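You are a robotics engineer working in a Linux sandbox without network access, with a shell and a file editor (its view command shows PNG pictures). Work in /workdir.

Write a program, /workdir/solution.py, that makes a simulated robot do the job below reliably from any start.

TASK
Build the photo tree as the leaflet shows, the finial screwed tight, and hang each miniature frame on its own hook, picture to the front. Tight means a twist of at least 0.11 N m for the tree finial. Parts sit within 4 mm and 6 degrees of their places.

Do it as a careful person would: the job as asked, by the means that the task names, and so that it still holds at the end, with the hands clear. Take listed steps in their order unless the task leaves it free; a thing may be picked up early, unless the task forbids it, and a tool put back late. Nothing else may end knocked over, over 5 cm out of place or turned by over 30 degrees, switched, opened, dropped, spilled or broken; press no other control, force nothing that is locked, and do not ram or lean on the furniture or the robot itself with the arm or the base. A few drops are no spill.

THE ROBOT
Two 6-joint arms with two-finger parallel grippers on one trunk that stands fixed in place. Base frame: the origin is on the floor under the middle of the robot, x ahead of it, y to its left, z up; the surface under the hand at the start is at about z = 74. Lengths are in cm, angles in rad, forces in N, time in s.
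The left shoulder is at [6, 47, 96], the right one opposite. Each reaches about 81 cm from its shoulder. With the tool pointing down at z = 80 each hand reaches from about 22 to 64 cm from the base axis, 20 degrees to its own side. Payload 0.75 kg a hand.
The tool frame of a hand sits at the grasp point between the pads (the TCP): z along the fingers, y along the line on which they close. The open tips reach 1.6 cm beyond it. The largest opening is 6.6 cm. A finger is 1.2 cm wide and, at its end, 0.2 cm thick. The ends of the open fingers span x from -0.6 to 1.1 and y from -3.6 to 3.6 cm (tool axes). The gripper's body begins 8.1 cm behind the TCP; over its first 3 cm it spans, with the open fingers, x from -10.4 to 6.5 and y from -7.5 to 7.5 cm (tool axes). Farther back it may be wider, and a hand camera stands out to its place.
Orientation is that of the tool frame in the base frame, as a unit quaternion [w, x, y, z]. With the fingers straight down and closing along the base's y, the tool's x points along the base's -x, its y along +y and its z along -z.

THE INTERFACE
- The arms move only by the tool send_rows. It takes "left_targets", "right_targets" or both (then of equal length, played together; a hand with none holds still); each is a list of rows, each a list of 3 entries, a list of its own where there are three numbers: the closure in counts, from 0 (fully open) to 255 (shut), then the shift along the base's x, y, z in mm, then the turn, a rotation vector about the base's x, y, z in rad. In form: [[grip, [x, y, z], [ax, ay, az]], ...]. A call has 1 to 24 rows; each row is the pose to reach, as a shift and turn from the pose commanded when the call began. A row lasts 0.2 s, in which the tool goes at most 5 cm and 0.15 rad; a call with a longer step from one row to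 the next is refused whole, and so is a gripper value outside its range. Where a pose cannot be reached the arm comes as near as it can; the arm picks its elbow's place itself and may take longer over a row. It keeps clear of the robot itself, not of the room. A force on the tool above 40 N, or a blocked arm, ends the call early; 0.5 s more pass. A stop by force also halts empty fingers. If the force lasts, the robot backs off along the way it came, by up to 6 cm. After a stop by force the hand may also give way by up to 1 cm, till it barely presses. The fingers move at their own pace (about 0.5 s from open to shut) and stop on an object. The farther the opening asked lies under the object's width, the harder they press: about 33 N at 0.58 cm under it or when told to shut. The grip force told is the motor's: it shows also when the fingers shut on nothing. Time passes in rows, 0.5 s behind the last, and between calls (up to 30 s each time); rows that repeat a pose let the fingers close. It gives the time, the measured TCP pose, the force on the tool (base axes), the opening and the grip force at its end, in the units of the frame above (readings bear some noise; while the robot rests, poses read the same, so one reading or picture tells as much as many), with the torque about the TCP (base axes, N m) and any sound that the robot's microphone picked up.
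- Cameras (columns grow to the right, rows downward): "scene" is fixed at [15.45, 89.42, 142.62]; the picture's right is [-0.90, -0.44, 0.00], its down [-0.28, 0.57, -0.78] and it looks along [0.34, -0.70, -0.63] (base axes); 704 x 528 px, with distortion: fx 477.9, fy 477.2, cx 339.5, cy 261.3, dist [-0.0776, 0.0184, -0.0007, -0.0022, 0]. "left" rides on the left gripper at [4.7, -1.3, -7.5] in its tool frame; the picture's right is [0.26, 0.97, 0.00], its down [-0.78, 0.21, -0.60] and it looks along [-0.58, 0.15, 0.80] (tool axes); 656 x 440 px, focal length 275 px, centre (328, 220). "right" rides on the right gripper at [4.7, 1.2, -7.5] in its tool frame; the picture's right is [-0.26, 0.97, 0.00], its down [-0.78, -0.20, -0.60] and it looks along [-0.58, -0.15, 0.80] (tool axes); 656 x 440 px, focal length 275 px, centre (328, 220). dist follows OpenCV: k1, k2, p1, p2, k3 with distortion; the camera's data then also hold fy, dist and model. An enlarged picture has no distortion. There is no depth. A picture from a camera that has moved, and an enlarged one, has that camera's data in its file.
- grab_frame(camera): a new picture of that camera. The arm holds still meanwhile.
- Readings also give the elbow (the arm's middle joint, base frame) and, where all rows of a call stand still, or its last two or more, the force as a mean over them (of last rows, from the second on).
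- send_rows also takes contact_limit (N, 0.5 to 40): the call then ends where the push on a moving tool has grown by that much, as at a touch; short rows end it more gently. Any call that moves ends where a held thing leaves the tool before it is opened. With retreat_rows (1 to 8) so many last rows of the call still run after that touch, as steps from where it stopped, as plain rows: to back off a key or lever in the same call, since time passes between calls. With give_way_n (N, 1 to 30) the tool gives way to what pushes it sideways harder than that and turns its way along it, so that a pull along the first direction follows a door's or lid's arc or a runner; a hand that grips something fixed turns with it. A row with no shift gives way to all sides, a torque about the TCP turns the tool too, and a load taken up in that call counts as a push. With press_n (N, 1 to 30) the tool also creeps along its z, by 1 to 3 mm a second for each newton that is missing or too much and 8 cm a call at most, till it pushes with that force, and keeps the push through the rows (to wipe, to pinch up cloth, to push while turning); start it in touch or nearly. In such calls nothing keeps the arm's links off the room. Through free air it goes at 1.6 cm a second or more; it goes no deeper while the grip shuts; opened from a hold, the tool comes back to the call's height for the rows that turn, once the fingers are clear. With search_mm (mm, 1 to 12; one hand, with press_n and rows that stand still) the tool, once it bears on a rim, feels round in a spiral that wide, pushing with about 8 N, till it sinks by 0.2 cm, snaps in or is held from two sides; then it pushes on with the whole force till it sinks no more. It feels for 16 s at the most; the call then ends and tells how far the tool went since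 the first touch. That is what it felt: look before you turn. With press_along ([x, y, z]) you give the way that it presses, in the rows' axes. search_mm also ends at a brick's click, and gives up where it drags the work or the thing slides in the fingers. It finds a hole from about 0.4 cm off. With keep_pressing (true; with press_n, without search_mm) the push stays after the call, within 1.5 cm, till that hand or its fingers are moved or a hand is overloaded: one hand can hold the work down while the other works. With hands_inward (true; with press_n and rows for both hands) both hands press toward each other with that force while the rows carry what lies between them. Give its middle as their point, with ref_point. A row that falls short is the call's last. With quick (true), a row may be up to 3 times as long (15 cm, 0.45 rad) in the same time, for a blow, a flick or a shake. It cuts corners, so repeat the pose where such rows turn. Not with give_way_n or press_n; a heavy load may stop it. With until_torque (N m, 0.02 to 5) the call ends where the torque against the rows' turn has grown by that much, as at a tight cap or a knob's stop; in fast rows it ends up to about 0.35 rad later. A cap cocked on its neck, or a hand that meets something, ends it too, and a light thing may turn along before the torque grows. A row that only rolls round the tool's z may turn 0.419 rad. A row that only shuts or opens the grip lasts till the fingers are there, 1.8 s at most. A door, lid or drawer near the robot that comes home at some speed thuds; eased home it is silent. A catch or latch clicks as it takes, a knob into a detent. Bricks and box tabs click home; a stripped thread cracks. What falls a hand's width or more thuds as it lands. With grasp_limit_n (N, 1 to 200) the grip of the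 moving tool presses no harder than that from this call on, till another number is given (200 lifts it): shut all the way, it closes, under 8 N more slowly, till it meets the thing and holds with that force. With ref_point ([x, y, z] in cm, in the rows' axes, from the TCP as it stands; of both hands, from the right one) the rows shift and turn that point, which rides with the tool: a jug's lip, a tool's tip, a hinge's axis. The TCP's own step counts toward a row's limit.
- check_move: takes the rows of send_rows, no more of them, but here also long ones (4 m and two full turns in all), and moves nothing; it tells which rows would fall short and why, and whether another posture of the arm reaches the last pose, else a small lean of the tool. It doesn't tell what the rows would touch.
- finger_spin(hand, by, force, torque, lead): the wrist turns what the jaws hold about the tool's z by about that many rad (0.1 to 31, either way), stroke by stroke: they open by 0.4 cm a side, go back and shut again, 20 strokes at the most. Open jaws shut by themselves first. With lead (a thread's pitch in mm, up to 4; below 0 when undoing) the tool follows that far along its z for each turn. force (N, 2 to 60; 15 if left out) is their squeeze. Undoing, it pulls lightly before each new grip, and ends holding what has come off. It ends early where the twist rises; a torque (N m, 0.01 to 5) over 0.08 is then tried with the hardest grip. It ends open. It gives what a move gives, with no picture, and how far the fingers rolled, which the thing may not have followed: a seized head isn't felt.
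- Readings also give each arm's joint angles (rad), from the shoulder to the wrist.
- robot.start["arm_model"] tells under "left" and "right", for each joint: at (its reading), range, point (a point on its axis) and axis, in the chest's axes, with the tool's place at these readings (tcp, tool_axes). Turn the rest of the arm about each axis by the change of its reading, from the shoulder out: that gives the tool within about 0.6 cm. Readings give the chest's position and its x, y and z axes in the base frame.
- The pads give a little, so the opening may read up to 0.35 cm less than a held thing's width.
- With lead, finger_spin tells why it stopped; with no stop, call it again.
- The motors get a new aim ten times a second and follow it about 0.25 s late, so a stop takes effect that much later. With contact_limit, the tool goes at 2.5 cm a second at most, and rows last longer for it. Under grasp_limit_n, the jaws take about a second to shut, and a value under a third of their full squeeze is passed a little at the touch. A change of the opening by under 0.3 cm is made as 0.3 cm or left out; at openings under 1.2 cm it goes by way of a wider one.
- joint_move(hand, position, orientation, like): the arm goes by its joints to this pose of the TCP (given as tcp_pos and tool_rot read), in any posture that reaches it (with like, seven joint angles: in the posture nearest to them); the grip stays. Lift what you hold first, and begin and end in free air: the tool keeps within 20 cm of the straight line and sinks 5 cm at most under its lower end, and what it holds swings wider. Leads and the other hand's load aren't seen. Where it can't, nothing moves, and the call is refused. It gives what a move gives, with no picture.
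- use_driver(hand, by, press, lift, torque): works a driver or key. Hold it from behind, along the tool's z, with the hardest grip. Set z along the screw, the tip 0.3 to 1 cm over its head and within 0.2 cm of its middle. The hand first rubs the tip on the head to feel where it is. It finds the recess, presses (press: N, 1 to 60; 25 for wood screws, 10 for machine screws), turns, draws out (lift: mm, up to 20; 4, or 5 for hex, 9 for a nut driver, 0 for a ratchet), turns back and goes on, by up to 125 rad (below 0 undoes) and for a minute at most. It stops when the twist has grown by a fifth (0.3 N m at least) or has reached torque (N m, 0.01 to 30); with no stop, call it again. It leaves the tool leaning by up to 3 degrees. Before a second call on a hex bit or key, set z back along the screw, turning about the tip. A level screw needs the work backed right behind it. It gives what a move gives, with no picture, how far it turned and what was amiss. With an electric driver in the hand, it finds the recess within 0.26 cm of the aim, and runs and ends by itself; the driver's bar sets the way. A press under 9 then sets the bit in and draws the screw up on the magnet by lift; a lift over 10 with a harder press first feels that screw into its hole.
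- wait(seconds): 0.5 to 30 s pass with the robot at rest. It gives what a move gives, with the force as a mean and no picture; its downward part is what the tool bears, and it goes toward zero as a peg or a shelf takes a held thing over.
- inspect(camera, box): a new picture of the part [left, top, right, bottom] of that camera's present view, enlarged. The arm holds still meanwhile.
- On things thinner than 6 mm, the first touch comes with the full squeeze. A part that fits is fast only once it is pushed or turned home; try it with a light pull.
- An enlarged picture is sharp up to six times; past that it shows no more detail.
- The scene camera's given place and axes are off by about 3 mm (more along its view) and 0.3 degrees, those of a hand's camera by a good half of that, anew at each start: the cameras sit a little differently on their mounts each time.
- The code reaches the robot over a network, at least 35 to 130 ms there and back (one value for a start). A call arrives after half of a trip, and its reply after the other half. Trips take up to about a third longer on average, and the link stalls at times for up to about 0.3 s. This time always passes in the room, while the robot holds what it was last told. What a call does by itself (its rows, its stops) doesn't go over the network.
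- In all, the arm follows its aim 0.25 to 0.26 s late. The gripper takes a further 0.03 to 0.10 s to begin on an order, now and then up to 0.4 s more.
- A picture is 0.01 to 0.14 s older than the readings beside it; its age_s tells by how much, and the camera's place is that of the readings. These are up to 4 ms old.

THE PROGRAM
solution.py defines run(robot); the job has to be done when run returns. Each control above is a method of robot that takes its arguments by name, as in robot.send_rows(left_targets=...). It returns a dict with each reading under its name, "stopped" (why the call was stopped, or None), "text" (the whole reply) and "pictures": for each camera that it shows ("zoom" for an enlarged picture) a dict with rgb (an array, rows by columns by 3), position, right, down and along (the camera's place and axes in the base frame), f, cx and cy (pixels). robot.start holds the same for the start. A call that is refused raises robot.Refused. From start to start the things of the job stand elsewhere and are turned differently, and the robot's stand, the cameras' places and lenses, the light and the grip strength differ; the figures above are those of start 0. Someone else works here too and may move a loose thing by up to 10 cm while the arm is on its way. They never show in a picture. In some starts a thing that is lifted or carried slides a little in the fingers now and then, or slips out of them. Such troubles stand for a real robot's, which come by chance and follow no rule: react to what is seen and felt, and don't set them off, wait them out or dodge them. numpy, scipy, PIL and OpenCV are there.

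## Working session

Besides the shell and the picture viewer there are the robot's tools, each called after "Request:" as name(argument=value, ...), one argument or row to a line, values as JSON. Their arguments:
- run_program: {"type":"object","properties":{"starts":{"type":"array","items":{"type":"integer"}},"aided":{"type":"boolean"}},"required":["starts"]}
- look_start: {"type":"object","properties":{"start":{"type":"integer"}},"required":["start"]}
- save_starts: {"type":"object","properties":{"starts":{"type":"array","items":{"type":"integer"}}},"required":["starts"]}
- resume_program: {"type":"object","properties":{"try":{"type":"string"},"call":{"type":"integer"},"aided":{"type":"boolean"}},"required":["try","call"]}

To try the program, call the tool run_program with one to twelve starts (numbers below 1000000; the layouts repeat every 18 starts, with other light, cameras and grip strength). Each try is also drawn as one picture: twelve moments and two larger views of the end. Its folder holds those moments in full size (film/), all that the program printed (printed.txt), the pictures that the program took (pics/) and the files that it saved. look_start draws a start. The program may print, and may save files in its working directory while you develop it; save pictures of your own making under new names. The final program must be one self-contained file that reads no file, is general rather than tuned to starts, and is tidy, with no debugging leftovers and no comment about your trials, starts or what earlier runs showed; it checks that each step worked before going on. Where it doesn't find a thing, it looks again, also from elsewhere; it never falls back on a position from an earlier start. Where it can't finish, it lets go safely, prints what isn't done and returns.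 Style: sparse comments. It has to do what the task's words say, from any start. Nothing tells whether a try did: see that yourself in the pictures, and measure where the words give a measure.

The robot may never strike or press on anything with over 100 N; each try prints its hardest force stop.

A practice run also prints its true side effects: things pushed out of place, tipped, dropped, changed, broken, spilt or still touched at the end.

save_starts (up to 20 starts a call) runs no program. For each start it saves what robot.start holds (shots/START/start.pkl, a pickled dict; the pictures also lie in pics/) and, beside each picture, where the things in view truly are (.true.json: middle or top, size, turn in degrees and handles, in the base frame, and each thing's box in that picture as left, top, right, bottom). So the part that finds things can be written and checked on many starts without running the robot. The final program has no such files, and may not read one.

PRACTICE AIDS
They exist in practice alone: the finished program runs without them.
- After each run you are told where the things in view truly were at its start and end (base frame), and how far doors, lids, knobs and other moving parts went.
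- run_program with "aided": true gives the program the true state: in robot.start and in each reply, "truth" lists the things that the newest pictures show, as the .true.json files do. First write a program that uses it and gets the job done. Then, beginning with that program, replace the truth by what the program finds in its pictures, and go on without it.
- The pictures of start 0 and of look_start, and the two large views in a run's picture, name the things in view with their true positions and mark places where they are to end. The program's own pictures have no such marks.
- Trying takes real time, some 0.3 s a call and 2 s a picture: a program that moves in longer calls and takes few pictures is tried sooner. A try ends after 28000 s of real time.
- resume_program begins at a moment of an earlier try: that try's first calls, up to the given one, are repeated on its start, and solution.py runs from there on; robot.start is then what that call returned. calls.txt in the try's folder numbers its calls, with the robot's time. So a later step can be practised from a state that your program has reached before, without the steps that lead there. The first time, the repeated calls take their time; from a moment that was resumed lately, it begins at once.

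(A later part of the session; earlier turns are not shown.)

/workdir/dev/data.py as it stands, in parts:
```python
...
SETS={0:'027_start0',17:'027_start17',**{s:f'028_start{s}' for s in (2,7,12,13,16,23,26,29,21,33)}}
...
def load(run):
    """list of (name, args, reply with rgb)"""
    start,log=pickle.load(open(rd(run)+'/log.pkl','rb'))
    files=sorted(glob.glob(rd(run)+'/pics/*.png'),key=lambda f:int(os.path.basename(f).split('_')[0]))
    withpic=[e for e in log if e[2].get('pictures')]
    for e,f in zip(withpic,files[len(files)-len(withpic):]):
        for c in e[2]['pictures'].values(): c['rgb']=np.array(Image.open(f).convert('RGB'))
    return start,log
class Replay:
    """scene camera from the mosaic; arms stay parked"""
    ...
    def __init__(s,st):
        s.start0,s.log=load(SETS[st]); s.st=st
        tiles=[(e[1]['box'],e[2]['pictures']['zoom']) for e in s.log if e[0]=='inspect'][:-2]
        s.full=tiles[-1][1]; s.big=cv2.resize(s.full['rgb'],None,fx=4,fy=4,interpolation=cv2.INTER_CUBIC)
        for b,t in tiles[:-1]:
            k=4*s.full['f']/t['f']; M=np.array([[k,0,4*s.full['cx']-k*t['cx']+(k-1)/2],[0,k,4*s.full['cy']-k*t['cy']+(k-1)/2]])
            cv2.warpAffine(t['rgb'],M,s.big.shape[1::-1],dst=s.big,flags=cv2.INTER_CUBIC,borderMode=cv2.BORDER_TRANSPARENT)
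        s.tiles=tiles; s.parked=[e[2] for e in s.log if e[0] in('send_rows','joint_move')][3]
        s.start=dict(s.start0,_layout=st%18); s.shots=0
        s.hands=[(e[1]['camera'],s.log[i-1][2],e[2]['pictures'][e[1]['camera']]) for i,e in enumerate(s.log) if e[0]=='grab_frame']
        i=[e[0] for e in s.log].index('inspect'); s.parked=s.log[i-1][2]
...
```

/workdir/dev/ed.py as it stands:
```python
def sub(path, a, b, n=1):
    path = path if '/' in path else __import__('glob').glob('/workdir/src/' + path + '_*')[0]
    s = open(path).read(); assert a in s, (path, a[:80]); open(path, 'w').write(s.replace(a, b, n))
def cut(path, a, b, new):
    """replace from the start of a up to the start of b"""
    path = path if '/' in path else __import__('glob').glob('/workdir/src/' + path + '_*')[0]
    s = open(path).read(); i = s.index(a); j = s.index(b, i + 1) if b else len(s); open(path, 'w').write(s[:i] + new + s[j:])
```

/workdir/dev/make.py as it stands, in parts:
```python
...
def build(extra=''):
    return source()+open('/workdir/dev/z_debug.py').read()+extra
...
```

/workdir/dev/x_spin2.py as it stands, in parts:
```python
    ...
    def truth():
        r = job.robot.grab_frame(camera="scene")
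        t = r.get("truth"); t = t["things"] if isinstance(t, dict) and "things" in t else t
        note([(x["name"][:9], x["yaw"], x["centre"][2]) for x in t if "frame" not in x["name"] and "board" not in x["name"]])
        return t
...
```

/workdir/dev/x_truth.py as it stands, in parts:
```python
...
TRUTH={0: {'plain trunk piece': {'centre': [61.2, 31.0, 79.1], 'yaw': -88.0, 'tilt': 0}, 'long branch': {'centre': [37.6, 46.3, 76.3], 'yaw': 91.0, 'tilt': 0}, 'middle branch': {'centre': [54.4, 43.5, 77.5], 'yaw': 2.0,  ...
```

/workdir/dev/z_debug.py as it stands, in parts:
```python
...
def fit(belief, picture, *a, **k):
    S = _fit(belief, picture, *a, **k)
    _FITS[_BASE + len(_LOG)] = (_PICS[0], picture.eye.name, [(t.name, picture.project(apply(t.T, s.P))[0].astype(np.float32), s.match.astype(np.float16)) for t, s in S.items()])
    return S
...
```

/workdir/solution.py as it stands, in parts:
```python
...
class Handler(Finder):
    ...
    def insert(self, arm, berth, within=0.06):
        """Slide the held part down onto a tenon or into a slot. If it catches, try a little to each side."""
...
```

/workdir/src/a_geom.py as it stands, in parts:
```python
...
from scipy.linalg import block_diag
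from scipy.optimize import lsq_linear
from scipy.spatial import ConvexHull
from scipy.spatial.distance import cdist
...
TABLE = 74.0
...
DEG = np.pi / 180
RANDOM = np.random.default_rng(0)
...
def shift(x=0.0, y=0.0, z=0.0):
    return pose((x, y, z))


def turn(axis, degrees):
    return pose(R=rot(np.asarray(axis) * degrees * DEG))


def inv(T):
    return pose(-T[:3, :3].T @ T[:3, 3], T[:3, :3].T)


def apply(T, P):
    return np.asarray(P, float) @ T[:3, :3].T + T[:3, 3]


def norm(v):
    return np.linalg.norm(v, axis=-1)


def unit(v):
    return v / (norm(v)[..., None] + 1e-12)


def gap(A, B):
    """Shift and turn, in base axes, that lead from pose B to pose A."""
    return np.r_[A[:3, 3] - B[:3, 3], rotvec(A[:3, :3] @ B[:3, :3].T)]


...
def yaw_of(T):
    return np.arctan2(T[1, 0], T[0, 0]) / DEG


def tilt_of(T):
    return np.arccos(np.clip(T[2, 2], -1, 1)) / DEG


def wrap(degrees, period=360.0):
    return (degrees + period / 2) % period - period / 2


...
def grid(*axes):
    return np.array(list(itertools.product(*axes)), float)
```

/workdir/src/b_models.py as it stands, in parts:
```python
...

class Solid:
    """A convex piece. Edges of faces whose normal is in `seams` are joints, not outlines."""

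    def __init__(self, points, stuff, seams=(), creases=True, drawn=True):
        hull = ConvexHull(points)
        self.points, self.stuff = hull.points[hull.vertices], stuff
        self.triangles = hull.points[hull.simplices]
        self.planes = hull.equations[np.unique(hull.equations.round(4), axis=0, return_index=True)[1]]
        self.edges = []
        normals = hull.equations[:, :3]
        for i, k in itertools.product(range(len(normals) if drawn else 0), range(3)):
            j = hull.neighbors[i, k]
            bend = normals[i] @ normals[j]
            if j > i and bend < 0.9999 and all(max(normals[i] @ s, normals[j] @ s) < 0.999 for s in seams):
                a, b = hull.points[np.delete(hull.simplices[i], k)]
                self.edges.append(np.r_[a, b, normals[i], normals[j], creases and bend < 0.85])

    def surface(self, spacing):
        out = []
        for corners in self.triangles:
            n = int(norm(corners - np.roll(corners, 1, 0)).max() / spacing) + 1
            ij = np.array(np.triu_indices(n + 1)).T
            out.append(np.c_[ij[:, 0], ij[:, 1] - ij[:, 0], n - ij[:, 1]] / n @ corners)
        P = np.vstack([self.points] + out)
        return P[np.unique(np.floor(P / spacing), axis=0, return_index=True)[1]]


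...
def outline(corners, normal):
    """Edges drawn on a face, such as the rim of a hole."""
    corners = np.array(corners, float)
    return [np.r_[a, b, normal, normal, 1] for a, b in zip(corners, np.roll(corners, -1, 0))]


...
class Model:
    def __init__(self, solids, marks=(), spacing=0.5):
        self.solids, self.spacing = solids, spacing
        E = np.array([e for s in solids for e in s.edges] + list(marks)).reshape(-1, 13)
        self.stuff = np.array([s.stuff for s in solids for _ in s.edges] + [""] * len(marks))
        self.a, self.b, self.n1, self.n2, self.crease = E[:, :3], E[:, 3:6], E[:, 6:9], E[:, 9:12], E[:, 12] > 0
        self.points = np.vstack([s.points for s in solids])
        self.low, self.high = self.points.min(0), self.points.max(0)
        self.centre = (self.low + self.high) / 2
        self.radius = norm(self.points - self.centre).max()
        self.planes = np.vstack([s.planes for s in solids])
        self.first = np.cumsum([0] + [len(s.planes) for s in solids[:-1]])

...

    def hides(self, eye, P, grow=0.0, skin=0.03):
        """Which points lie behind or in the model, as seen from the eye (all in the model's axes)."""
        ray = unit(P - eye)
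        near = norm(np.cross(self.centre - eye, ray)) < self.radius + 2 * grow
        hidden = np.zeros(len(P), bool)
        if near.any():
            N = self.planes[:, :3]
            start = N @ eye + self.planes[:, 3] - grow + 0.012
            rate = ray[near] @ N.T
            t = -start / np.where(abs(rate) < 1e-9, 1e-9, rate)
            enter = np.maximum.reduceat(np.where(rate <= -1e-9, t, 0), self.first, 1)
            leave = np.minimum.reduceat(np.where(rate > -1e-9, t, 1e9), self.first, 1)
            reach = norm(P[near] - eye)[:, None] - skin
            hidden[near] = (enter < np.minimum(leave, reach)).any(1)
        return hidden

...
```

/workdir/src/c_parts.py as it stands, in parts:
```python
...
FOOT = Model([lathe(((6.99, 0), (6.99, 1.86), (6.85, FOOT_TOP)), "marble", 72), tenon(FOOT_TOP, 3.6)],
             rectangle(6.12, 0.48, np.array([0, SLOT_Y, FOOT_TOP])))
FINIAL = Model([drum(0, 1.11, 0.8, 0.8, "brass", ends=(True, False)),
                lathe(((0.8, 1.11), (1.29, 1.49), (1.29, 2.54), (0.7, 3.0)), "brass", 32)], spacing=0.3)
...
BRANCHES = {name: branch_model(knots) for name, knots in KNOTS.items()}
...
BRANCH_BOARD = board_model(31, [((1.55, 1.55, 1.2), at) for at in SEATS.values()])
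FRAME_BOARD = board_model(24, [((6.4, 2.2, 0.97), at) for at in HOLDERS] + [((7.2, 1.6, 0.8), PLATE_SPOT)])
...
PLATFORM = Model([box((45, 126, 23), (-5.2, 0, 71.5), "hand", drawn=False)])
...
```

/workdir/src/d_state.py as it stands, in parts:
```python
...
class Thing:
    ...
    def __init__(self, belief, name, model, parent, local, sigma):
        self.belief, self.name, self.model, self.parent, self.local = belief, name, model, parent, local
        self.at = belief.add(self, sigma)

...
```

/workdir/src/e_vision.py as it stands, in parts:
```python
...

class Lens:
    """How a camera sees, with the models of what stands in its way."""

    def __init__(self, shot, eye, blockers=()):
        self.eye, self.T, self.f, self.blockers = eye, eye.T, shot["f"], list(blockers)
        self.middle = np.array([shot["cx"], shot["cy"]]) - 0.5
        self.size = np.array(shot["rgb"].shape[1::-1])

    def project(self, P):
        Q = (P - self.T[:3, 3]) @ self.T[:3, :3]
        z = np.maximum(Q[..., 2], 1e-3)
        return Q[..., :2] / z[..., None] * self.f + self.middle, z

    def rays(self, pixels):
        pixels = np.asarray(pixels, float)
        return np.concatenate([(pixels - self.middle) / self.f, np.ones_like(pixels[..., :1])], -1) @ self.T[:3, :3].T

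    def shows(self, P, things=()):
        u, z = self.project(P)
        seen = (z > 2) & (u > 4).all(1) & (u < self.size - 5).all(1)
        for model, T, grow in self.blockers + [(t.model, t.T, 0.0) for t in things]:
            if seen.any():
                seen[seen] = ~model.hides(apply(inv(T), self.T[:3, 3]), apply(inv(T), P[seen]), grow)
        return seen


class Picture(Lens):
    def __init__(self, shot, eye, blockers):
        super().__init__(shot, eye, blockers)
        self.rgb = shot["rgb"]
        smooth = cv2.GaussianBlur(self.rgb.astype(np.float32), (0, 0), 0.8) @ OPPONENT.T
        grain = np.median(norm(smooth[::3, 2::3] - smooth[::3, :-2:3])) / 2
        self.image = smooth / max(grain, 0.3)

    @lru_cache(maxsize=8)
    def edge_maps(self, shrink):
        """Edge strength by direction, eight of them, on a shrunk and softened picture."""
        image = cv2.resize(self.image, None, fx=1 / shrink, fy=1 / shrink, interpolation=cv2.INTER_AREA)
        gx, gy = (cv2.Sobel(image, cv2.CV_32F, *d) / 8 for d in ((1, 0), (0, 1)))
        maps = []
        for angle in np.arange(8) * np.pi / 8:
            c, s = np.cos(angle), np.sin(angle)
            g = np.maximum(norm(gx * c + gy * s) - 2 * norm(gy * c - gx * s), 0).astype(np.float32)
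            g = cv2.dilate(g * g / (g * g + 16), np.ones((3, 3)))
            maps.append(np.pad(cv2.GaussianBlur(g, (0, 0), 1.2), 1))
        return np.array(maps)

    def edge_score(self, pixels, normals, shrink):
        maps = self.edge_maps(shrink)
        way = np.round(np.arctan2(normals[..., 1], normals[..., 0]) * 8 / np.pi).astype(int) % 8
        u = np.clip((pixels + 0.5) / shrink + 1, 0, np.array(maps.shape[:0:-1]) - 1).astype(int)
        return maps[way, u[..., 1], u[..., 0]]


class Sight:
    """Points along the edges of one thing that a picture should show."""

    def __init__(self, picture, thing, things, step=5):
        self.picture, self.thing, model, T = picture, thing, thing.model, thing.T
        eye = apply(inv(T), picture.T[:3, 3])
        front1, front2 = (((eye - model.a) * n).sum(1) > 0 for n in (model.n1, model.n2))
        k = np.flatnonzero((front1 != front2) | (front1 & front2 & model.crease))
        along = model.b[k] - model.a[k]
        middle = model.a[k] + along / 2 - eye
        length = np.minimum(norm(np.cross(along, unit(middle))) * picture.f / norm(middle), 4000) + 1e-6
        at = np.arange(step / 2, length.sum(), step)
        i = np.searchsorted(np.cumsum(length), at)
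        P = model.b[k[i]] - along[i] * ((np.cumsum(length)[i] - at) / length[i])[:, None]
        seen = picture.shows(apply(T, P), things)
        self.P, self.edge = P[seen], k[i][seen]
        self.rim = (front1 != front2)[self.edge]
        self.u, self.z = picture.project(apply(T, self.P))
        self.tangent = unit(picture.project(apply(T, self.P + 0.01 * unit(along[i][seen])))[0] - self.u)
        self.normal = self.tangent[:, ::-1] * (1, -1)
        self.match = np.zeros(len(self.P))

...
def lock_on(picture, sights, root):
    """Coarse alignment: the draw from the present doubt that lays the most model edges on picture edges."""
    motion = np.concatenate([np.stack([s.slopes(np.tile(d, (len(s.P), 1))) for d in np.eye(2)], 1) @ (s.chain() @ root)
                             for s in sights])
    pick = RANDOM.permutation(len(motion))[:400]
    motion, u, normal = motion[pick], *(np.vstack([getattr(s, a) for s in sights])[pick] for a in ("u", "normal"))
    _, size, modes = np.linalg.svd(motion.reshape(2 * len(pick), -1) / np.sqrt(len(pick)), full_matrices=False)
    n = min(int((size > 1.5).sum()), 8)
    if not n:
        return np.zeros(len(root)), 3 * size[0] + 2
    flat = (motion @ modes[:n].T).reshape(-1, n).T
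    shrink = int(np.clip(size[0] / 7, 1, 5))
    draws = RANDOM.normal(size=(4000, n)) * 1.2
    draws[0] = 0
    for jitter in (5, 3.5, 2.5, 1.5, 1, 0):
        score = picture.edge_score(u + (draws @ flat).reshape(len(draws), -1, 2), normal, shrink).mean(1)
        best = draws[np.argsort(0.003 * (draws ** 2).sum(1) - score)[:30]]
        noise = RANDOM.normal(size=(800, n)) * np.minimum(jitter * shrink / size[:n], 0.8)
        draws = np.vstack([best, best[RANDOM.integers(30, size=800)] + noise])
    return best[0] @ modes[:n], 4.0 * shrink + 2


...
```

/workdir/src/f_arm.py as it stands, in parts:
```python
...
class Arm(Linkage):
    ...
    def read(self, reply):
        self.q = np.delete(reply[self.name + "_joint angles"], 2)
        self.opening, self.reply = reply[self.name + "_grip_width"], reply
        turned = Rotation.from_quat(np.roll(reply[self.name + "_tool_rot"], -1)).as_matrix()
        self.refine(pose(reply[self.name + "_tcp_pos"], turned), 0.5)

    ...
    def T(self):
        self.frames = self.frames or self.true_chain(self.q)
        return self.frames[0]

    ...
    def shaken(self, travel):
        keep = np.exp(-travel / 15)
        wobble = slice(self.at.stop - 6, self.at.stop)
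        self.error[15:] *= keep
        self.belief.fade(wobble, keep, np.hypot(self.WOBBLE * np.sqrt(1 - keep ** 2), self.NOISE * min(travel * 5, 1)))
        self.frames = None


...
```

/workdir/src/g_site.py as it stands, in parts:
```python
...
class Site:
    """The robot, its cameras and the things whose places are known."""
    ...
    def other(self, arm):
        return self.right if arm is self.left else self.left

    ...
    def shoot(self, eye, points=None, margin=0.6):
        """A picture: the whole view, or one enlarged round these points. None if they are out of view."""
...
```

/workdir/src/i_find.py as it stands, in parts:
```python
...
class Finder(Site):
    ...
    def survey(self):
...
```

View /tmp/m.png

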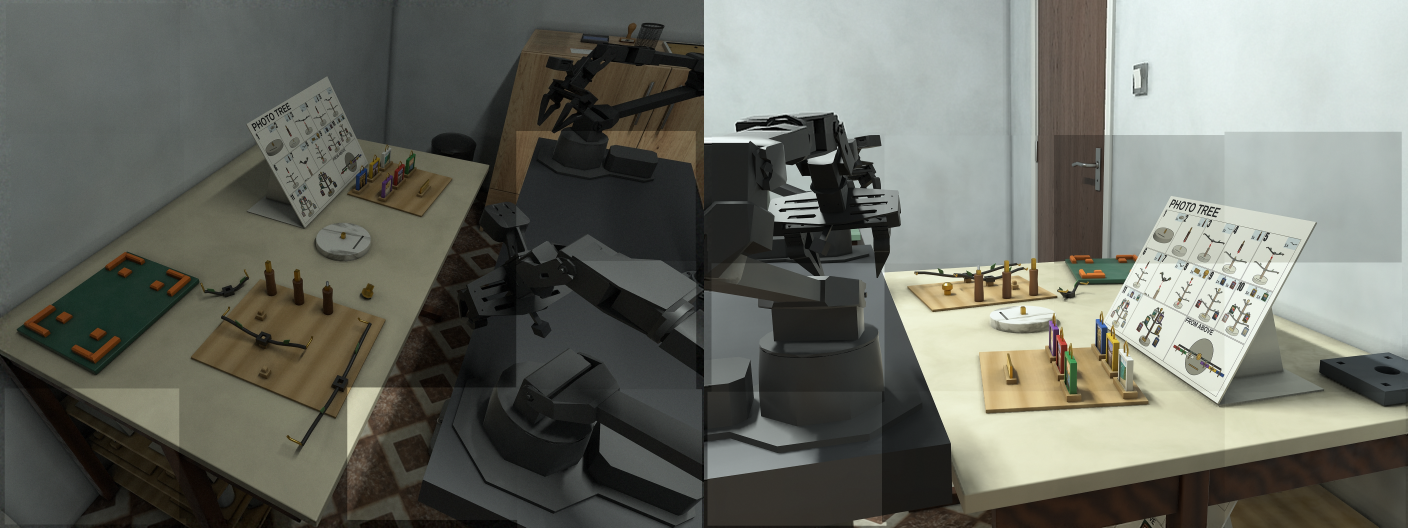

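```bash
cd /workdir; python3 - <<'EOF'
import sys; sys.path.insert(0,'dev')
from ed import *
sub('dev/data.py',"            cv2.warpAffine(t['rgb'],M,","""            m=cv2.warpAffine(t['rgb'],M/4,s.full['rgb'].shape[1::-1]).astype(float); ok=(m.min(2)>20)&(s.full['rgb'].min(2)>20)&(m.max(2)<250)
            gain=np.median(s.full['rgb'][ok].sum(1)/m[ok].sum(1)) if ok.sum()>50 else 1
            cv2.warpAffine((t['rgb']*gain).clip(0,255).astype(np.uint8),M,""")
# shared edge sampler and contour templates
sub('b','''    def hides(self, eye''','''    def edges_from(self, eye, step):
        """Points `step` rad apart on the edges that face the eye, with each one's direction and edge number."""
        front1, front2 = (((eye - self.a) * n).sum(1) > 0 for n in (self.n1, self.n2))
        k = np.flatnonzero((front1 != front2) | (front1 & front2 & self.crease))
        along = self.b[k] - self.a[k]
        middle = self.a[k] + along / 2 - eye
        length = np.minimum(norm(np.cross(along, unit(middle))) / norm(middle), 800 * step) + 1e-9
        at = np.arange(step / 2, length.sum(), step)
        i = np.searchsorted(np.cumsum(length), at)
        return self.b[k[i]] - along[i] * ((np.cumsum(length)[i] - at) / length[i])[:, None], unit(along[i]), k[i]

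    @cached_property
    def contours(self):
        """From each of the VIEWS: edge points, their directions, the way outward (zero off the outline), their stuff."""
        out = []
        for view in VIEWS:
            eye = self.centre + 100 * view
            P, along, edge = self.edges_from(eye, self.radius / 3000)
            k = np.flatnonzero(~self.hides(eye, P))
            k = k[np.linspace(0, len(k) - 1, 64).astype(int)]
            across = unit(np.cross(along[k], view))
            left, right = (self.hides(eye, 2 * (P[k] + side * across) - eye) for side in (-0.1, 0.1))
            out.append((P[k], along[k], across * (left * 1 - right)[:, None], self.stuff[edge[k]]))
        return [np.array(column) for column in zip(*out)]

    def hides(self, eye''')
sub('b','''class Solid:''','''VIEWS = np.array([(np.sqrt(1 - z * z) * np.cos(2.4 * i), np.sqrt(1 - z * z) * np.sin(2.4 * i), z)
                  for i, z in enumerate(np.linspace(-0.995, 0.995, 240))])


class Solid:''') if 'class Solid:' in open('src/b_models.py').read() else None
cut('e','        self.picture, self.thing, model, T = picture','        self.normal = self.tangent','''        self.picture, self.thing, T = picture, thing, thing.T
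        P, along, _ = thing.model.edges_from(apply(inv(T), picture.T[:3, 3]), step / picture.f)
        seen = picture.shows(apply(T, P), things)
        self.P = P[seen]
        self.u = picture.project(apply(T, self.P))[0]
        self.tangent = unit(picture.project(apply(T, self.P + 0.01 * along[seen]))[0] - self.u)
''')
sub('e','''        self.size = np.array(shot["rgb"].shape[1::-1])
''','''        self.size, self.barrel = np.array(shot["rgb"].shape[1::-1]), shot.get("dist", [0])[0]
''')
sub('e','''        return Q[..., :2] / z[..., None] * self.f + self.middle, z
''','''        u = Q[..., :2] / z[..., None]
        if self.barrel:
            u = u * (1 + self.barrel * np.minimum(norm(u), 1) ** 2)[..., None]
        return u * self.f + self.middle, z
''')
EOF
grep -n "class Solid" src/*.py; cat > dev/colours.py <<'EOF'
import sys; sys.path.insert(0,'/workdir/dev')
from data import *
exec(build()); TRUTH={s:truth(s) for s in range(18)}
class J(Finder):
    def park(s,a): a.read(s.robot.parked)
    def calibrate(s,*a): pass
def samples(job,pic,out,key):
    rgb=cv2.GaussianBlur(pic.rgb.astype(np.float32),(0,0),0.8)
    def at(P): u=np.round(pic.project(P)[0]).astype(int); return rgb[u[:,1],u[:,0]]
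    f=job.foot.T[:3,3]; P=grid(np.arange(f[0]-20,f[0]+10,1.),np.arange(f[1]-50,f[1]+55,1.),[74.]); P=P[pic.shows(P,job.things)]
    if len(P)<40: return
    c=at(P); white=np.median(c,0); out.append((key,'table',c[::5]/white))
    for t in job.things:
        for s in t.model.solids:
            P=s.surface(0.5); P=P+(s.points.mean(0)-P)*0.0
            P=apply(t.T,P); ray=unit(P-pic.T[:3,3]); ok=pic.shows(P,job.things)
            one=Model([s]); eye=apply(inv(t.T),pic.T[:3,3])
            for d in (0.1*pic.T[:3,0],-0.1*pic.T[:3,0],0.1*pic.T[:3,1],-0.1*pic.T[:3,1]): ok&=one.hides(eye,apply(inv(t.T),P+d+30*ray))
            if t.kind=='frame' and s.stuff!='brass': L=apply(inv(t.T),P); ok&=~((abs(L[:,0])<2.2)&(abs(L[:,2]-2.9)<2.5))
            if ok.sum(): out.append((key,s.stuff+('' if s.stuff!='brass' else '.'+t.kind),(at(P[ok])/white)[::1+int(ok.sum()//60)]))
out=[]
for st in SETS:
    r=Replay(st); job=J(r); job.survey()
    for t in (job.branch_board,job.foot,job.frame_board):
        pic=job.shoot(job.scene,apply(t.T,t.model.points),8); seen=fit(job.belief,pic,job.things,job.things)
        bad=[t for t in job.things if t not in seen or seen[t].match.mean()<0.5]; keep=job.things; 
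        n=len(out); samples(job,pic,out,(st,'scene'))
    for cam,rep,shot in r.hands:
        arm=getattr(job,cam); arm.read(rep); arm.shaken(100); job.other(arm).read(r.parked)
        pic=Picture(shot,arm.camera,arm.outline(arm.camera)); seen=fit(job.belief,pic,job.things,job.things)
        if seen and np.mean([s.match.mean() for s in seen.values()])>0.55: samples(job,pic,out,(st,cam))
pickle.dump(out,open('/tmp/colours.pkl','wb'))
EOF
time python3 dev/colours.py; cat > dev/colours2.py <<'EOF'
import pickle,numpy as np,cv2
np.set_printoptions(precision=2,suppress=True,linewidth=200)
out=pickle.load(open('/tmp/colours.pkl','rb'))
def feat(c):
    m=c.mean(-1); return np.stack([np.log(m+0.1),(c[...,0]-c[...,1])/(m+0.1),((c[...,0]+c[...,1])/2-c[...,2])/(m+0.1)],-1)
for k in sorted({o[1] for o in out}):
    F=feat(np.vstack([o[2] for o in out if o[1]==k])); print(f'{k:14}',len(F),*[np.percentile(F[:,i],(10,25,50,75,90)) for i in range(3)])
EOF
python3 dev/colours2.py
```

```text
src/b_models.py:7:class Solid:
bark           10890 [-1.26 -1.12 -0.99 -0.88 -0.77] [0.2  0.24 0.28 0.31 0.33] [0.25 0.3  0.35 0.38 0.42]
blue           1400 [-1.   -0.85 -0.69 -0.55 -0.42] [-0.26 -0.23 -0.18 -0.12 -0.03] [-0.84 -0.78 -0.67 -0.5  -0.28]
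brass.branch   1021 [-0.73 -0.65 -0.51 -0.31 -0.11] [0.05 0.08 0.14 0.19 0.22] [0.12 0.21 0.34 0.48 0.55]
brass.finial   1460 [-0.8  -0.7  -0.62 -0.51 -0.4 ] [0.18 0.22 0.26 0.32 0.41] [0.42 0.56 0.64 0.74 0.84]
brass.foot     239 [-0.66 -0.58 -0.5  -0.41 -0.33] [0.12 0.16 0.2  0.22 0.23] [0.26 0.37 0.52 0.59 0.64]
brass.frame    472 [-0.86 -0.73 -0.55 -0.39 -0.21] [0.01 0.08 0.17 0.28 0.44] [-0.05  0.13  0.38  0.56  0.71]
brass.plate    1033 [-0.74 -0.54 -0.4  -0.27 -0.18] [0.15 0.16 0.18 0.2  0.25] [0.36 0.4  0.46 0.53 0.62]
brass.trunk    1120 [-1.08 -0.91 -0.74 -0.62 -0.52] [0.2  0.25 0.31 0.38 0.43] [0.41 0.54 0.66 0.75 0.83]
green          1039 [-0.99 -0.87 -0.73 -0.59 -0.46] [-0.55 -0.5  -0.41 -0.28 -0.15] [0.08 0.12 0.19 0.22 0.25]
iron           10363 [-1.22 -1.1  -0.97 -0.8  -0.62] [-0.05 -0.03 -0.01  0.02  0.07] [-0.1  -0.07 -0.02  0.04  0.12]
marble         4257 [-0.25  0.    0.19  0.22  0.26] [-0.03 -0.03 -0.02 -0.02 -0.01] [-0.13 -0.12 -0.11 -0.1  -0.05]
purple         1192 [-0.9  -0.72 -0.56 -0.42 -0.3 ] [0.21 0.23 0.25 0.28 0.3 ] [-0.51 -0.45 -0.35 -0.24 -0.09]
red            1023 [-1.   -0.86 -0.72 -0.57 -0.46] [0.46 0.63 0.75 0.83 0.94] [0.33 0.39 0.47 0.53 0.57]
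steel          52 [-0.58 -0.53 -0.4  -0.29 -0.26] [-0.05 -0.04 -0.03 -0.01  0.01] [-0.16 -0.15 -0.12 -0.08 -0.03]
table          11801 [-0.07  0.05  0.1   0.13  0.16] [-0.01 -0.   -0.    0.    0.01] [-0.01 -0.01 -0.    0.    0.01]
white          1013 [-0.42 -0.26 -0.1   0.03  0.18] [-0.03 -0.02  0.    0.02  0.04] [-0.11 -0.08 -0.05 -0.02  0.03]
wood           17586 [-0.84 -0.62 -0.42 -0.25 -0.13] [0.11 0.13 0.15 0.17 0.19] [0.19 0.22 0.25 0.29 0.34]
yellow         1154 [-0.8  -0.65 -0.48 -0.35 -0.2 ] [0.17 0.19 0.21 0.23 0.25] [0.46 0.61 0.71 0.79 0.86]
real	1m43.619s
user	2m32.708s
sys	0m2.085s
```

```bash
cd /workdir; python3 - <<'EOF'
import sys; sys.path.insert(0,'dev')
from ed import *
cut('e','    @lru_cache(maxsize=8)\n    def edge_maps','class Sight','''    @lru_cache(maxsize=8)
    def edge_maps(self, shrink):
        """Edge strength by direction, eight of them, on a shrunk and softened picture."""
        image = cv2.resize(self.image, None, fx=1 / shrink, fy=1 / shrink, interpolation=cv2.INTER_AREA)
        gx, gy = (cv2.Sobel(image, cv2.CV_32F, *d) / 8 for d in ((1, 0), (0, 1)))
        maps = []
        for angle in np.arange(8) * np.pi / 8:
            c, s = np.cos(angle), np.sin(angle)
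            g = np.maximum(norm(gx * c + gy * s) - 2 * norm(gy * c - gx * s), 0).astype(np.float32)
            g = cv2.dilate(g * g / (g * g + 16), np.ones((3, 3)))
            maps.append(np.pad(cv2.GaussianBlur(g, (0, 0), 1.2), 1))
        return np.array(maps)

    def edge_score(self, pixels, normals, shrink):
        way = np.round(np.arctan2(normals[..., 1], normals[..., 0]) * 8 / np.pi).astype(int) % 8
        return pick(self.edge_maps(shrink), (pixels + 0.5) / shrink + 0.5, way)


''')
sub('e','''class Lens:''','''def pick(image, pixels, layer=...):
    u = np.clip(pixels + 0.5, 0, np.array(image.shape[:-3:-1]) - 1).astype(int)
    return image[layer, u[..., 1], u[..., 0]]


class Lens:''')
sub('e','''    pick = RANDOM.permutation(len(motion))[:400]
    motion, u, normal = motion[pick], *(np.vstack([getattr(s, a) for s in sights])[pick] for a in ("u", "normal"))
    _, size, modes = np.linalg.svd(motion.reshape(2 * len(pick), -1) / np.sqrt(len(pick)), full_matrices=False)''','''    some = RANDOM.permutation(len(motion))[:400]
    motion, u, normal = motion[some], *(np.vstack([getattr(s, a) for s in sights])[some] for a in ("u", "normal"))
    _, size, modes = np.linalg.svd(motion.reshape(2 * len(some), -1) / np.sqrt(len(some)), full_matrices=False)''')
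sub('b','''        self.stuff = np.array([s.stuff for s in solids for _ in s.edges] + [""] * len(marks))''','''        self.stuff = np.array([list(STUFFS).index(s.stuff) for s in solids for _ in s.edges] + [0] * len(marks), int)''')
sub('b','''VIEWS = ''','''# Mean and spread of each stuff's brightness, redness and yellowness, taking the table as neutral.
STUFFS = {"mark": (-1.0, 0, 0, 0.6, 0.3, 0.3), "table": (-0.1, 0, 0, 0.3, 0.03, 0.04), "wood": (-0.42, 0.15, 0.25, 0.3, 0.04, 0.065),
          "marble": (0.1, -0.02, -0.11, 0.3, 0.03, 0.04), "bark": (-1.0, 0.28, 0.35, 0.22, 0.06, 0.08),
          "iron": (-1.05, -0.01, -0.02, 0.28, 0.07, 0.1), "brass": (-0.55, 0.23, 0.58, 0.3, 0.08, 0.16),
          "steel": (-0.4, -0.03, -0.12, 0.3, 0.04, 0.06), "hand": (-1.3, 0, -0.05, 0.4, 0.07, 0.1),
          "red": (-0.72, 0.75, 0.47, 0.3, 0.18, 0.12), "blue": (-0.69, -0.18, -0.67, 0.3, 0.1, 0.2),
          "green": (-0.73, -0.41, 0.19, 0.3, 0.15, 0.08), "yellow": (-0.48, 0.21, 0.71, 0.3, 0.05, 0.15),
          "white": (-0.05, -0.01, -0.08, 0.3, 0.03, 0.045), "purple": (-0.56, 0.25, -0.35, 0.3, 0.06, 0.15)}
VIEWS = ''')
sub('c','''def lathe_dummy''','''''') if 0 else None
EOF
cat > src/e_wide.py <<'EOF'
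# ---------------------------------------------------------------- searching a picture for a part

class Search:
    """Scores poses of a model by the edges and colours of one picture, leaving out what known things cover."""

    def __init__(self, picture, things, area):
        self.picture, self.area, self.maps = picture, area, {}
        self.eye = picture.T[:3, 3]
        self.scale = picture.f / np.median(norm(area[picture.shows(area)] - self.eye))
        tall = [(t.model, t.T, 0) for t in things if t.kind not in ("board", "foot")]
        self.free = self.uncovered(picture.blockers + tall + [(PLATFORM, np.eye(4), 0)])
        rgb = cv2.GaussianBlur(picture.rgb.astype(np.float32), (0, 0), 0.8)
        floor = np.c_[area[:, :2], np.full(len(area), TABLE)]
        bare = pick(rgb.transpose(2, 0, 1), picture.project(floor[picture.shows(floor, things)])[0]).T
        bare = bare[np.argsort(bare.sum(1))]
        if len(bare) > 40 or picture.eye.white is None:
            picture.eye.white = np.median(bare[len(bare) // 2:], 0) if len(bare) else rgb.mean((0, 1))
        r, g, b = np.moveaxis(rgb / picture.eye.white, -1, 0)
        bright = (r + g + b) / 3 + 0.1
        self.tint = np.stack([np.log(bright), (r - g) / bright, ((r + g) / 2 - b) / bright], -1)

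    def uncovered(self, shapes):
        free = np.ones(self.picture.size[::-1], np.uint8)
        for model, T, _ in shapes:
            for solid in model.solids:
                u, z = self.picture.project(apply(T, solid.points if len(solid.points) > 8 else solid.surface(5)))
                if (z > 0.5).sum() > 2:
                    cv2.fillConvexPoly(free, cv2.convexHull(np.clip(u[z > 0.5], -9999, 9999).astype(np.int32)), 0)
        free[[0, -1]] = free[:, [0, -1]] = 0
        return cv2.erode(free, np.ones((3, 3)), iterations=int(0.15 * self.scale) + 1)

    @lru_cache(maxsize=16)
    def chance(self, stuff):
        """Per pixel, the chance that it shows this stuff rather than table, board or anything else."""
        odds = {name: np.exp(-0.5 * (((self.tint - STUFFS[name][:3]) / STUFFS[name][3:]) ** 2).sum(-1)) / np.prod(STUFFS[name][3:])
                for name in {stuff, "table", "wood"}}
        return (odds[stuff] / (sum(odds.values()) + 8)).astype(np.float32)

    @lru_cache(maxsize=4)
    def layers(self, model, grow):
        plain = np.array([self.chance(list(STUFFS)[k]) for k in np.unique(model.stuff)])
        return plain, np.array([cv2.GaussianBlur(cv2.dilate(layer, np.ones((2 * grow + 1,) * 2)), (0, 0), 0.5 + grow / 2) for layer in plain])

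    def score(self, model, T, slop, every=1):
        """From 0 to 1 for each pose; `slop` is how far off, in cm, an edge may be."""
        R, p = T[:, :3, :3].astype(np.float32), T[:, None, :3, 3].astype(np.float32)
        view = ((self.eye - p - (R @ model.centre)[:, None]) @ R)[:, 0] @ VIEWS.T
        P, along, out, stuff = (column[:, ::every][view.argmax(1)] for column in model.contours)
        u, ahead, beside = (self.picture.project(Q @ R.transpose(0, 2, 1) + p)[0] for Q in (P, P + along, P + out))
        edge = self.picture.edge_score(u, (ahead - u)[..., ::-1] * (1, -1), max(round(slop * self.scale / 2.5), 1))
        plain, grown = self.layers(model, int(slop * self.scale * 0.6 + 0.5))
        layer = np.searchsorted(np.unique(model.stuff), stuff)
        inside = pick(grown, u - 0.15 * (beside - u), layer)
        outside = pick(plain, u + (0.2 + 1.2 * slop) * (beside - u), layer) * out.any(-1)
        seen = pick(self.free, u)
        unseen = np.maximum(0.8 - seen.mean(1), 0)
        return ((seen * (edge + inside * (1 - outside)) / 2).mean(1) + 0.3 * unseen) / (seen.mean(1) + unseen)

    def guesses(self, model, rests, yaws, count=60000):
        """Resting poses that each put a point of the model on a pixel at the border of its main stuff."""
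        main = np.bincount(model.contours[3].ravel()).argmax()
        blob = (self.chance(list(STUFFS)[main]) > 0.5).astype(np.uint8)
        rays = self.picture.rays(np.argwhere((blob > cv2.erode(blob, None)) & (self.free > 0))[:, ::-1])
        spots = self.eye + rays * ((TABLE + 1.5 - self.eye[2]) / np.minimum(rays[:, 2:], -1e-3))
        rays = rays[cKDTree(self.area[:, :2]).query(spots[:, :2])[0] < 4]
        if not len(rays):
            return np.eye(4)[None]
        rays, T = RANDOM.choice(rays, count), RANDOM.choice(rests, count)
        R = Rotation.from_rotvec(np.outer(RANDOM.uniform(*yaws, count) * DEG, Z)).as_matrix() @ T[:, :3, :3]
        view, k = (-(rays[:, None] @ R)[:, 0] @ VIEWS.T).argmax(1), RANDOM.integers(64, size=count)
        point = (R @ model.contours[0][view, k, :, None])[..., 0]
        T[:, :3, :3], T[:, :3, 3] = R, self.eye - point + rays * ((TABLE + T[:, 2, 3] + point[:, 2] - self.eye[2]) / rays[:, 2])[:, None]
        return T[model.contours[3][view, k] == main]

    def best(self, model, T, slop, loose):
        """Climb from the most promising of these poses. Returns distinct results with their scores, best first."""
        T = T[np.argsort(-self.score(model, T, slop, 4))[:1500]]
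        T = T[np.argsort(-self.score(model, T, slop))[:160]]
        lever = np.array([norm(np.cross(model.points - model.centre, axis)).max() for axis in np.eye(3)])
        up, lowest = T[:, 2, :3], T[:, 2, 3] + (T[:, 2, :3] @ model.points.T).min(1)
        for slop, keep in ((slop, 100), (slop * 0.6, 50), (slop * 0.35, 30), (slop * 0.2, 30)):
            for _ in range(6):
                d = RANDOM.normal(size=(len(T), 12, 6)) * RANDOM.uniform(0.2, 1, (len(T), 12, 1)) * slop * (np.arange(12) > 0)[:, None]
                d[..., 3:] /= lever
                d *= 1 if loose else np.array([1, 1, 0, 0, 0, 1])
                step = np.tile(np.eye(4), (len(T), 12, 1, 1))
                step[..., :3, :3] = Rotation.from_rotvec(d[..., 3:].reshape(-1, 3)).as_matrix().reshape(len(T), 12, 3, 3)
                step[..., :3, 3] = d[..., :3] + model.centre - step[..., :3, :3] @ model.centre
                tries = T[:, None] @ step
                floats = tries[..., 2, 3] + (tries[..., 2, :3] @ model.points[::5].T).min(-1) - lowest[:, None]
                score = self.score(model, tries.reshape(-1, 4, 4), slop).reshape(len(T), 12)
                score -= 0.02 * floats ** 2 + 0.2 * norm(tries[..., 2, :3] - up[:, None]) ** 2
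                T, score = tries[np.arange(len(T)), score.argmax(1)], score.max(1)
            T, score, up, lowest = (column[np.argsort(-score)[:keep]] for column in (T, score, up, lowest))
        centres = T[:, :3] @ np.r_[model.centre, 1]
        return [(T[i], score[i]) for i in range(len(T)) if (norm(centres[:i] - centres[i]) > 2).all()]


EOF
sed -i 's/from scipy.spatial import ConvexHull/from scipy.spatial import ConvexHull, cKDTree/; s/from scipy.optimize import lsq_linear/from scipy.optimize import linear_sum_assignment, lsq_linear/' src/a_geom.py
sed -i 's/        self.at = belief.add(self, sigma)$/        self.at, self.white = belief.add(self, sigma), None/' src/d_state.py
cat > dev/t_search.py <<'EOF'
import sys,time; sys.path.insert(0,'/workdir/dev')
from data import *
exec(build()); TRUTH={s:truth(s) for s in range(18)}
def resting(model,Rs,lift=0.0): return np.array([shift(z=lift-(model.points@R[2,:3]).min())@R for R in Rs])
AREA=grid(range(26,78,3),range(-56,62,3),[76])
for st in map(int,sys.argv[1:]) if sys.argv[1:] else SETS:
    r=Replay(st); job=Site(r); tr=TRUTH[st%18]
    for a in job.arms: a.read(r.parked)
    pic=job.shoot(job.scene,AREA); S=Search(pic,[],AREA); line=f'{st} sc{S.scale:.1f}'; t0=time.time()
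    for name,model,ref in (('foot',FOOT,'tree foot'),('bb',BRANCH_BOARD,None),('fb',FRAME_BOARD,'miniature board')):
        res=S.best(model,S.guesses(model,resting(model,[np.eye(4)]),(-135,-45)),1.5,False)
        t=tr[ref or 'threaded trunk piece']; T=shift(*t['centre'][:2],74)@turn(Z,t['yaw'])@(np.eye(4) if ref else shift(-9.5,3.5))
        d=gap(res[0][0],T); line+=f' | {name} {res[0][1]:.2f}/{res[1][1] if len(res)>1 else 0:.2f} e{norm(d[:3]):.1f} {d[5]/DEG:.0f}'
    for name in ('long','middle','short','finial'):
        model=BRANCHES.get(name,FINIAL); tilts=(0,0,61,-113,180) if name!='finial' else (0,0,72,90,140,180)
        res=S.best(model,S.guesses(model,resting(model,[turn(X,a) for a in tilts],0.6),(0,360)),0.8,True)
        t=tr['tree finial' if name=='finial' else name+' branch']
        e=[norm(apply(T,model.centre)-t['centre']) for T,_ in res]; k=int(np.argmin(e))
        line+=f' | {name} #{k} {res[k][1]:.2f}/{([s for i,(_,s) in enumerate(res) if i!=k]+[0])[0]:.2f} e{e[k]:.1f} t{tilt_of(res[k][0]):.0f}/{t["tilt"]} y{wrap(yaw_of(res[k][0])-t["yaw"])*(name!="finial"):.0f}'
    print(line,f'{time.time()-t0:.0f}s',flush=True)
EOF
OMP_NUM_THREADS=1 timeout 570 python3 dev/t_search.py
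```

```text
0 sc5.8 | foot 0.65/0.00 e0.7 -6 | bb 0.83/0.00 e0.5 -0 | fb 0.74/0.00 e0.6 -0 | long #0 0.85/0.55 e0.5 t1/0 y0 | middle #0 0.80/0.70 e1.9 t1/0 y0 | short #0 0.81/0.00 e1.1 t5/0 y2 | finial #0 0.86/0.00 e1.0 t142/140 y0 8s
17 sc5.7 | foot 0.40/0.38 e25.7 49 | bb 0.77/0.00 e1.3 0 | fb 0.79/0.00 e1.5 1 | long #0 0.85/0.00 e1.0 t2/0 y0 | middle #0 0.83/0.70 e1.4 t1/0 y0 | short #0 0.76/0.60 e1.6 t114/113 y1 | finial #2 0.67/0.69 e43.4 t67/0 y-0 7s
2 sc5.6 | foot 0.67/0.00 e0.6 -0 | bb 0.89/0.00 e0.9 1 | fb 0.88/0.00 e0.1 1 | long #0 0.86/0.67 e0.9 t51/18 y-179 | middle #0 0.80/0.78 e1.2 t1/0 y-1 | short #0 0.73/0.64 e1.1 t5/0 y-0 | finial #0 0.87/0.00 e1.0 t72/0 y0 7s
7 sc5.4 | foot 0.70/0.00 e0.4 0 | bb 0.89/0.00 e0.4 -2 | fb 0.86/0.00 e0.1 -0 | long #0 0.82/0.65 e1.6 t51/61 y4 | middle #0 0.81/0.78 e1.9 t5/0 y-5 | short #0 0.70/0.67 e1.1 t62/0 y-6 | finial #0 0.88/0.00 e0.5 t67/0 y-0 7s
12 sc5.0 | foot 0.68/0.00 e1.4 -3 | bb 0.86/0.00 e1.6 0 | fb 0.85/0.00 e0.9 -0 | long #0 0.68/0.51 e1.5 t3/0 y-1 | middle #0 0.68/0.59 e1.7 t6/0 y-2 | short #0 0.63/0.53 e2.2 t2/0 y-2 | finial #0 0.82/0.00 e1.3 t70/0 y0 6s
13 sc4.9 | foot 0.69/0.00 e1.2 3 | bb 0.91/0.00 e1.7 -0 | fb 0.88/0.00 e1.0 0 | long #0 0.71/0.56 e1.4 t54/61 y4 | middle #0 0.69/0.66 e3.5 t4/0 y-4 | short #0 0.65/0.55 e1.0 t66/61 y-1 | finial #0 0.82/0.00 e2.0 t68/0 y0 7s
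16 sc5.4 | foot 0.70/0.00 e0.5 1 | bb 0.88/0.00 e0.5 -0 | fb 0.86/0.00 e0.7 0 | long #0 0.85/0.00 e0.4 t4/0 y-1 | middle #0 0.84/0.78 e1.1 t7/0 y-0 | short #0 0.71/0.65 e1.0 t6/7 y-1 | finial #0 0.89/0.00 e0.3 t4/0 y-0 7s
23 sc5.6 | foot 0.67/0.00 e0.9 -3 | bb 0.89/0.00 e0.6 -0 | fb 0.74/0.00 e67.0 6 | long #0 0.82/0.00 e1.8 t2/0 y-1 | middle #0 0.80/0.73 e3.3 t2/0 y-3 | short #0 0.69/0.67 e8.9 t38/0 y95 | finial #0 0.88/0.00 e0.7 t145/0 y-0 7s
26 sc7.0 | foot 0.64/0.00 e1.4 -19 | bb 0.91/0.00 e1.8 -1 | fb 0.79/0.72 e0.7 -1 | long #1 0.77/0.78 e6.2 t6/0 y-17 | middle #1 0.73/0.81 e13.7 t12/0 y152 | short #0 0.81/0.69 e0.5 t3/0 y1 | finial #0 0.85/0.00 e1.0 t11/0 y-0 7s
29 sc5.8 | foot 0.68/0.00 e0.2 -8 | bb 0.84/0.00 e0.1 -0 | fb 0.78/0.00 e0.2 0 | long #0 0.82/0.00 e2.5 t7/0 y-1 | middle #0 0.81/0.72 e2.7 t4/0 y-1 | short #0 0.77/0.69 e0.5 t5/0 y-2 | finial #0 0.84/0.00 e0.9 t138/0 y-0 6s
21 sc6.2 | foot 0.70/0.00 e0.6 1 | bb 0.89/0.00 e0.6 -0 | fb 0.84/0.00 e0.5 0 | long #0 0.81/0.00 e2.3 t58/0 y-176 | middle #0 0.81/0.00 e2.3 t6/0 y1 | short #0 0.79/0.00 e0.6 t64/0 y-177 | finial #0 0.83/0.00 e0.5 t73/0 y0 7s
33 sc6.5 | foot 0.67/0.00 e0.7 -2 | bb 0.92/0.00 e0.8 -0 | fb 0.75/0.00 e0.8 0 | long #0 0.81/0.00 e1.8 t5/0 y3 | middle #0 0.80/0.72 e2.2 t3/0 y-3 | short #0 0.79/0.60 e0.6 t50/0 y-179 | finial #0 0.81/0.00 e0.9 t1/0 y-0 7s
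```

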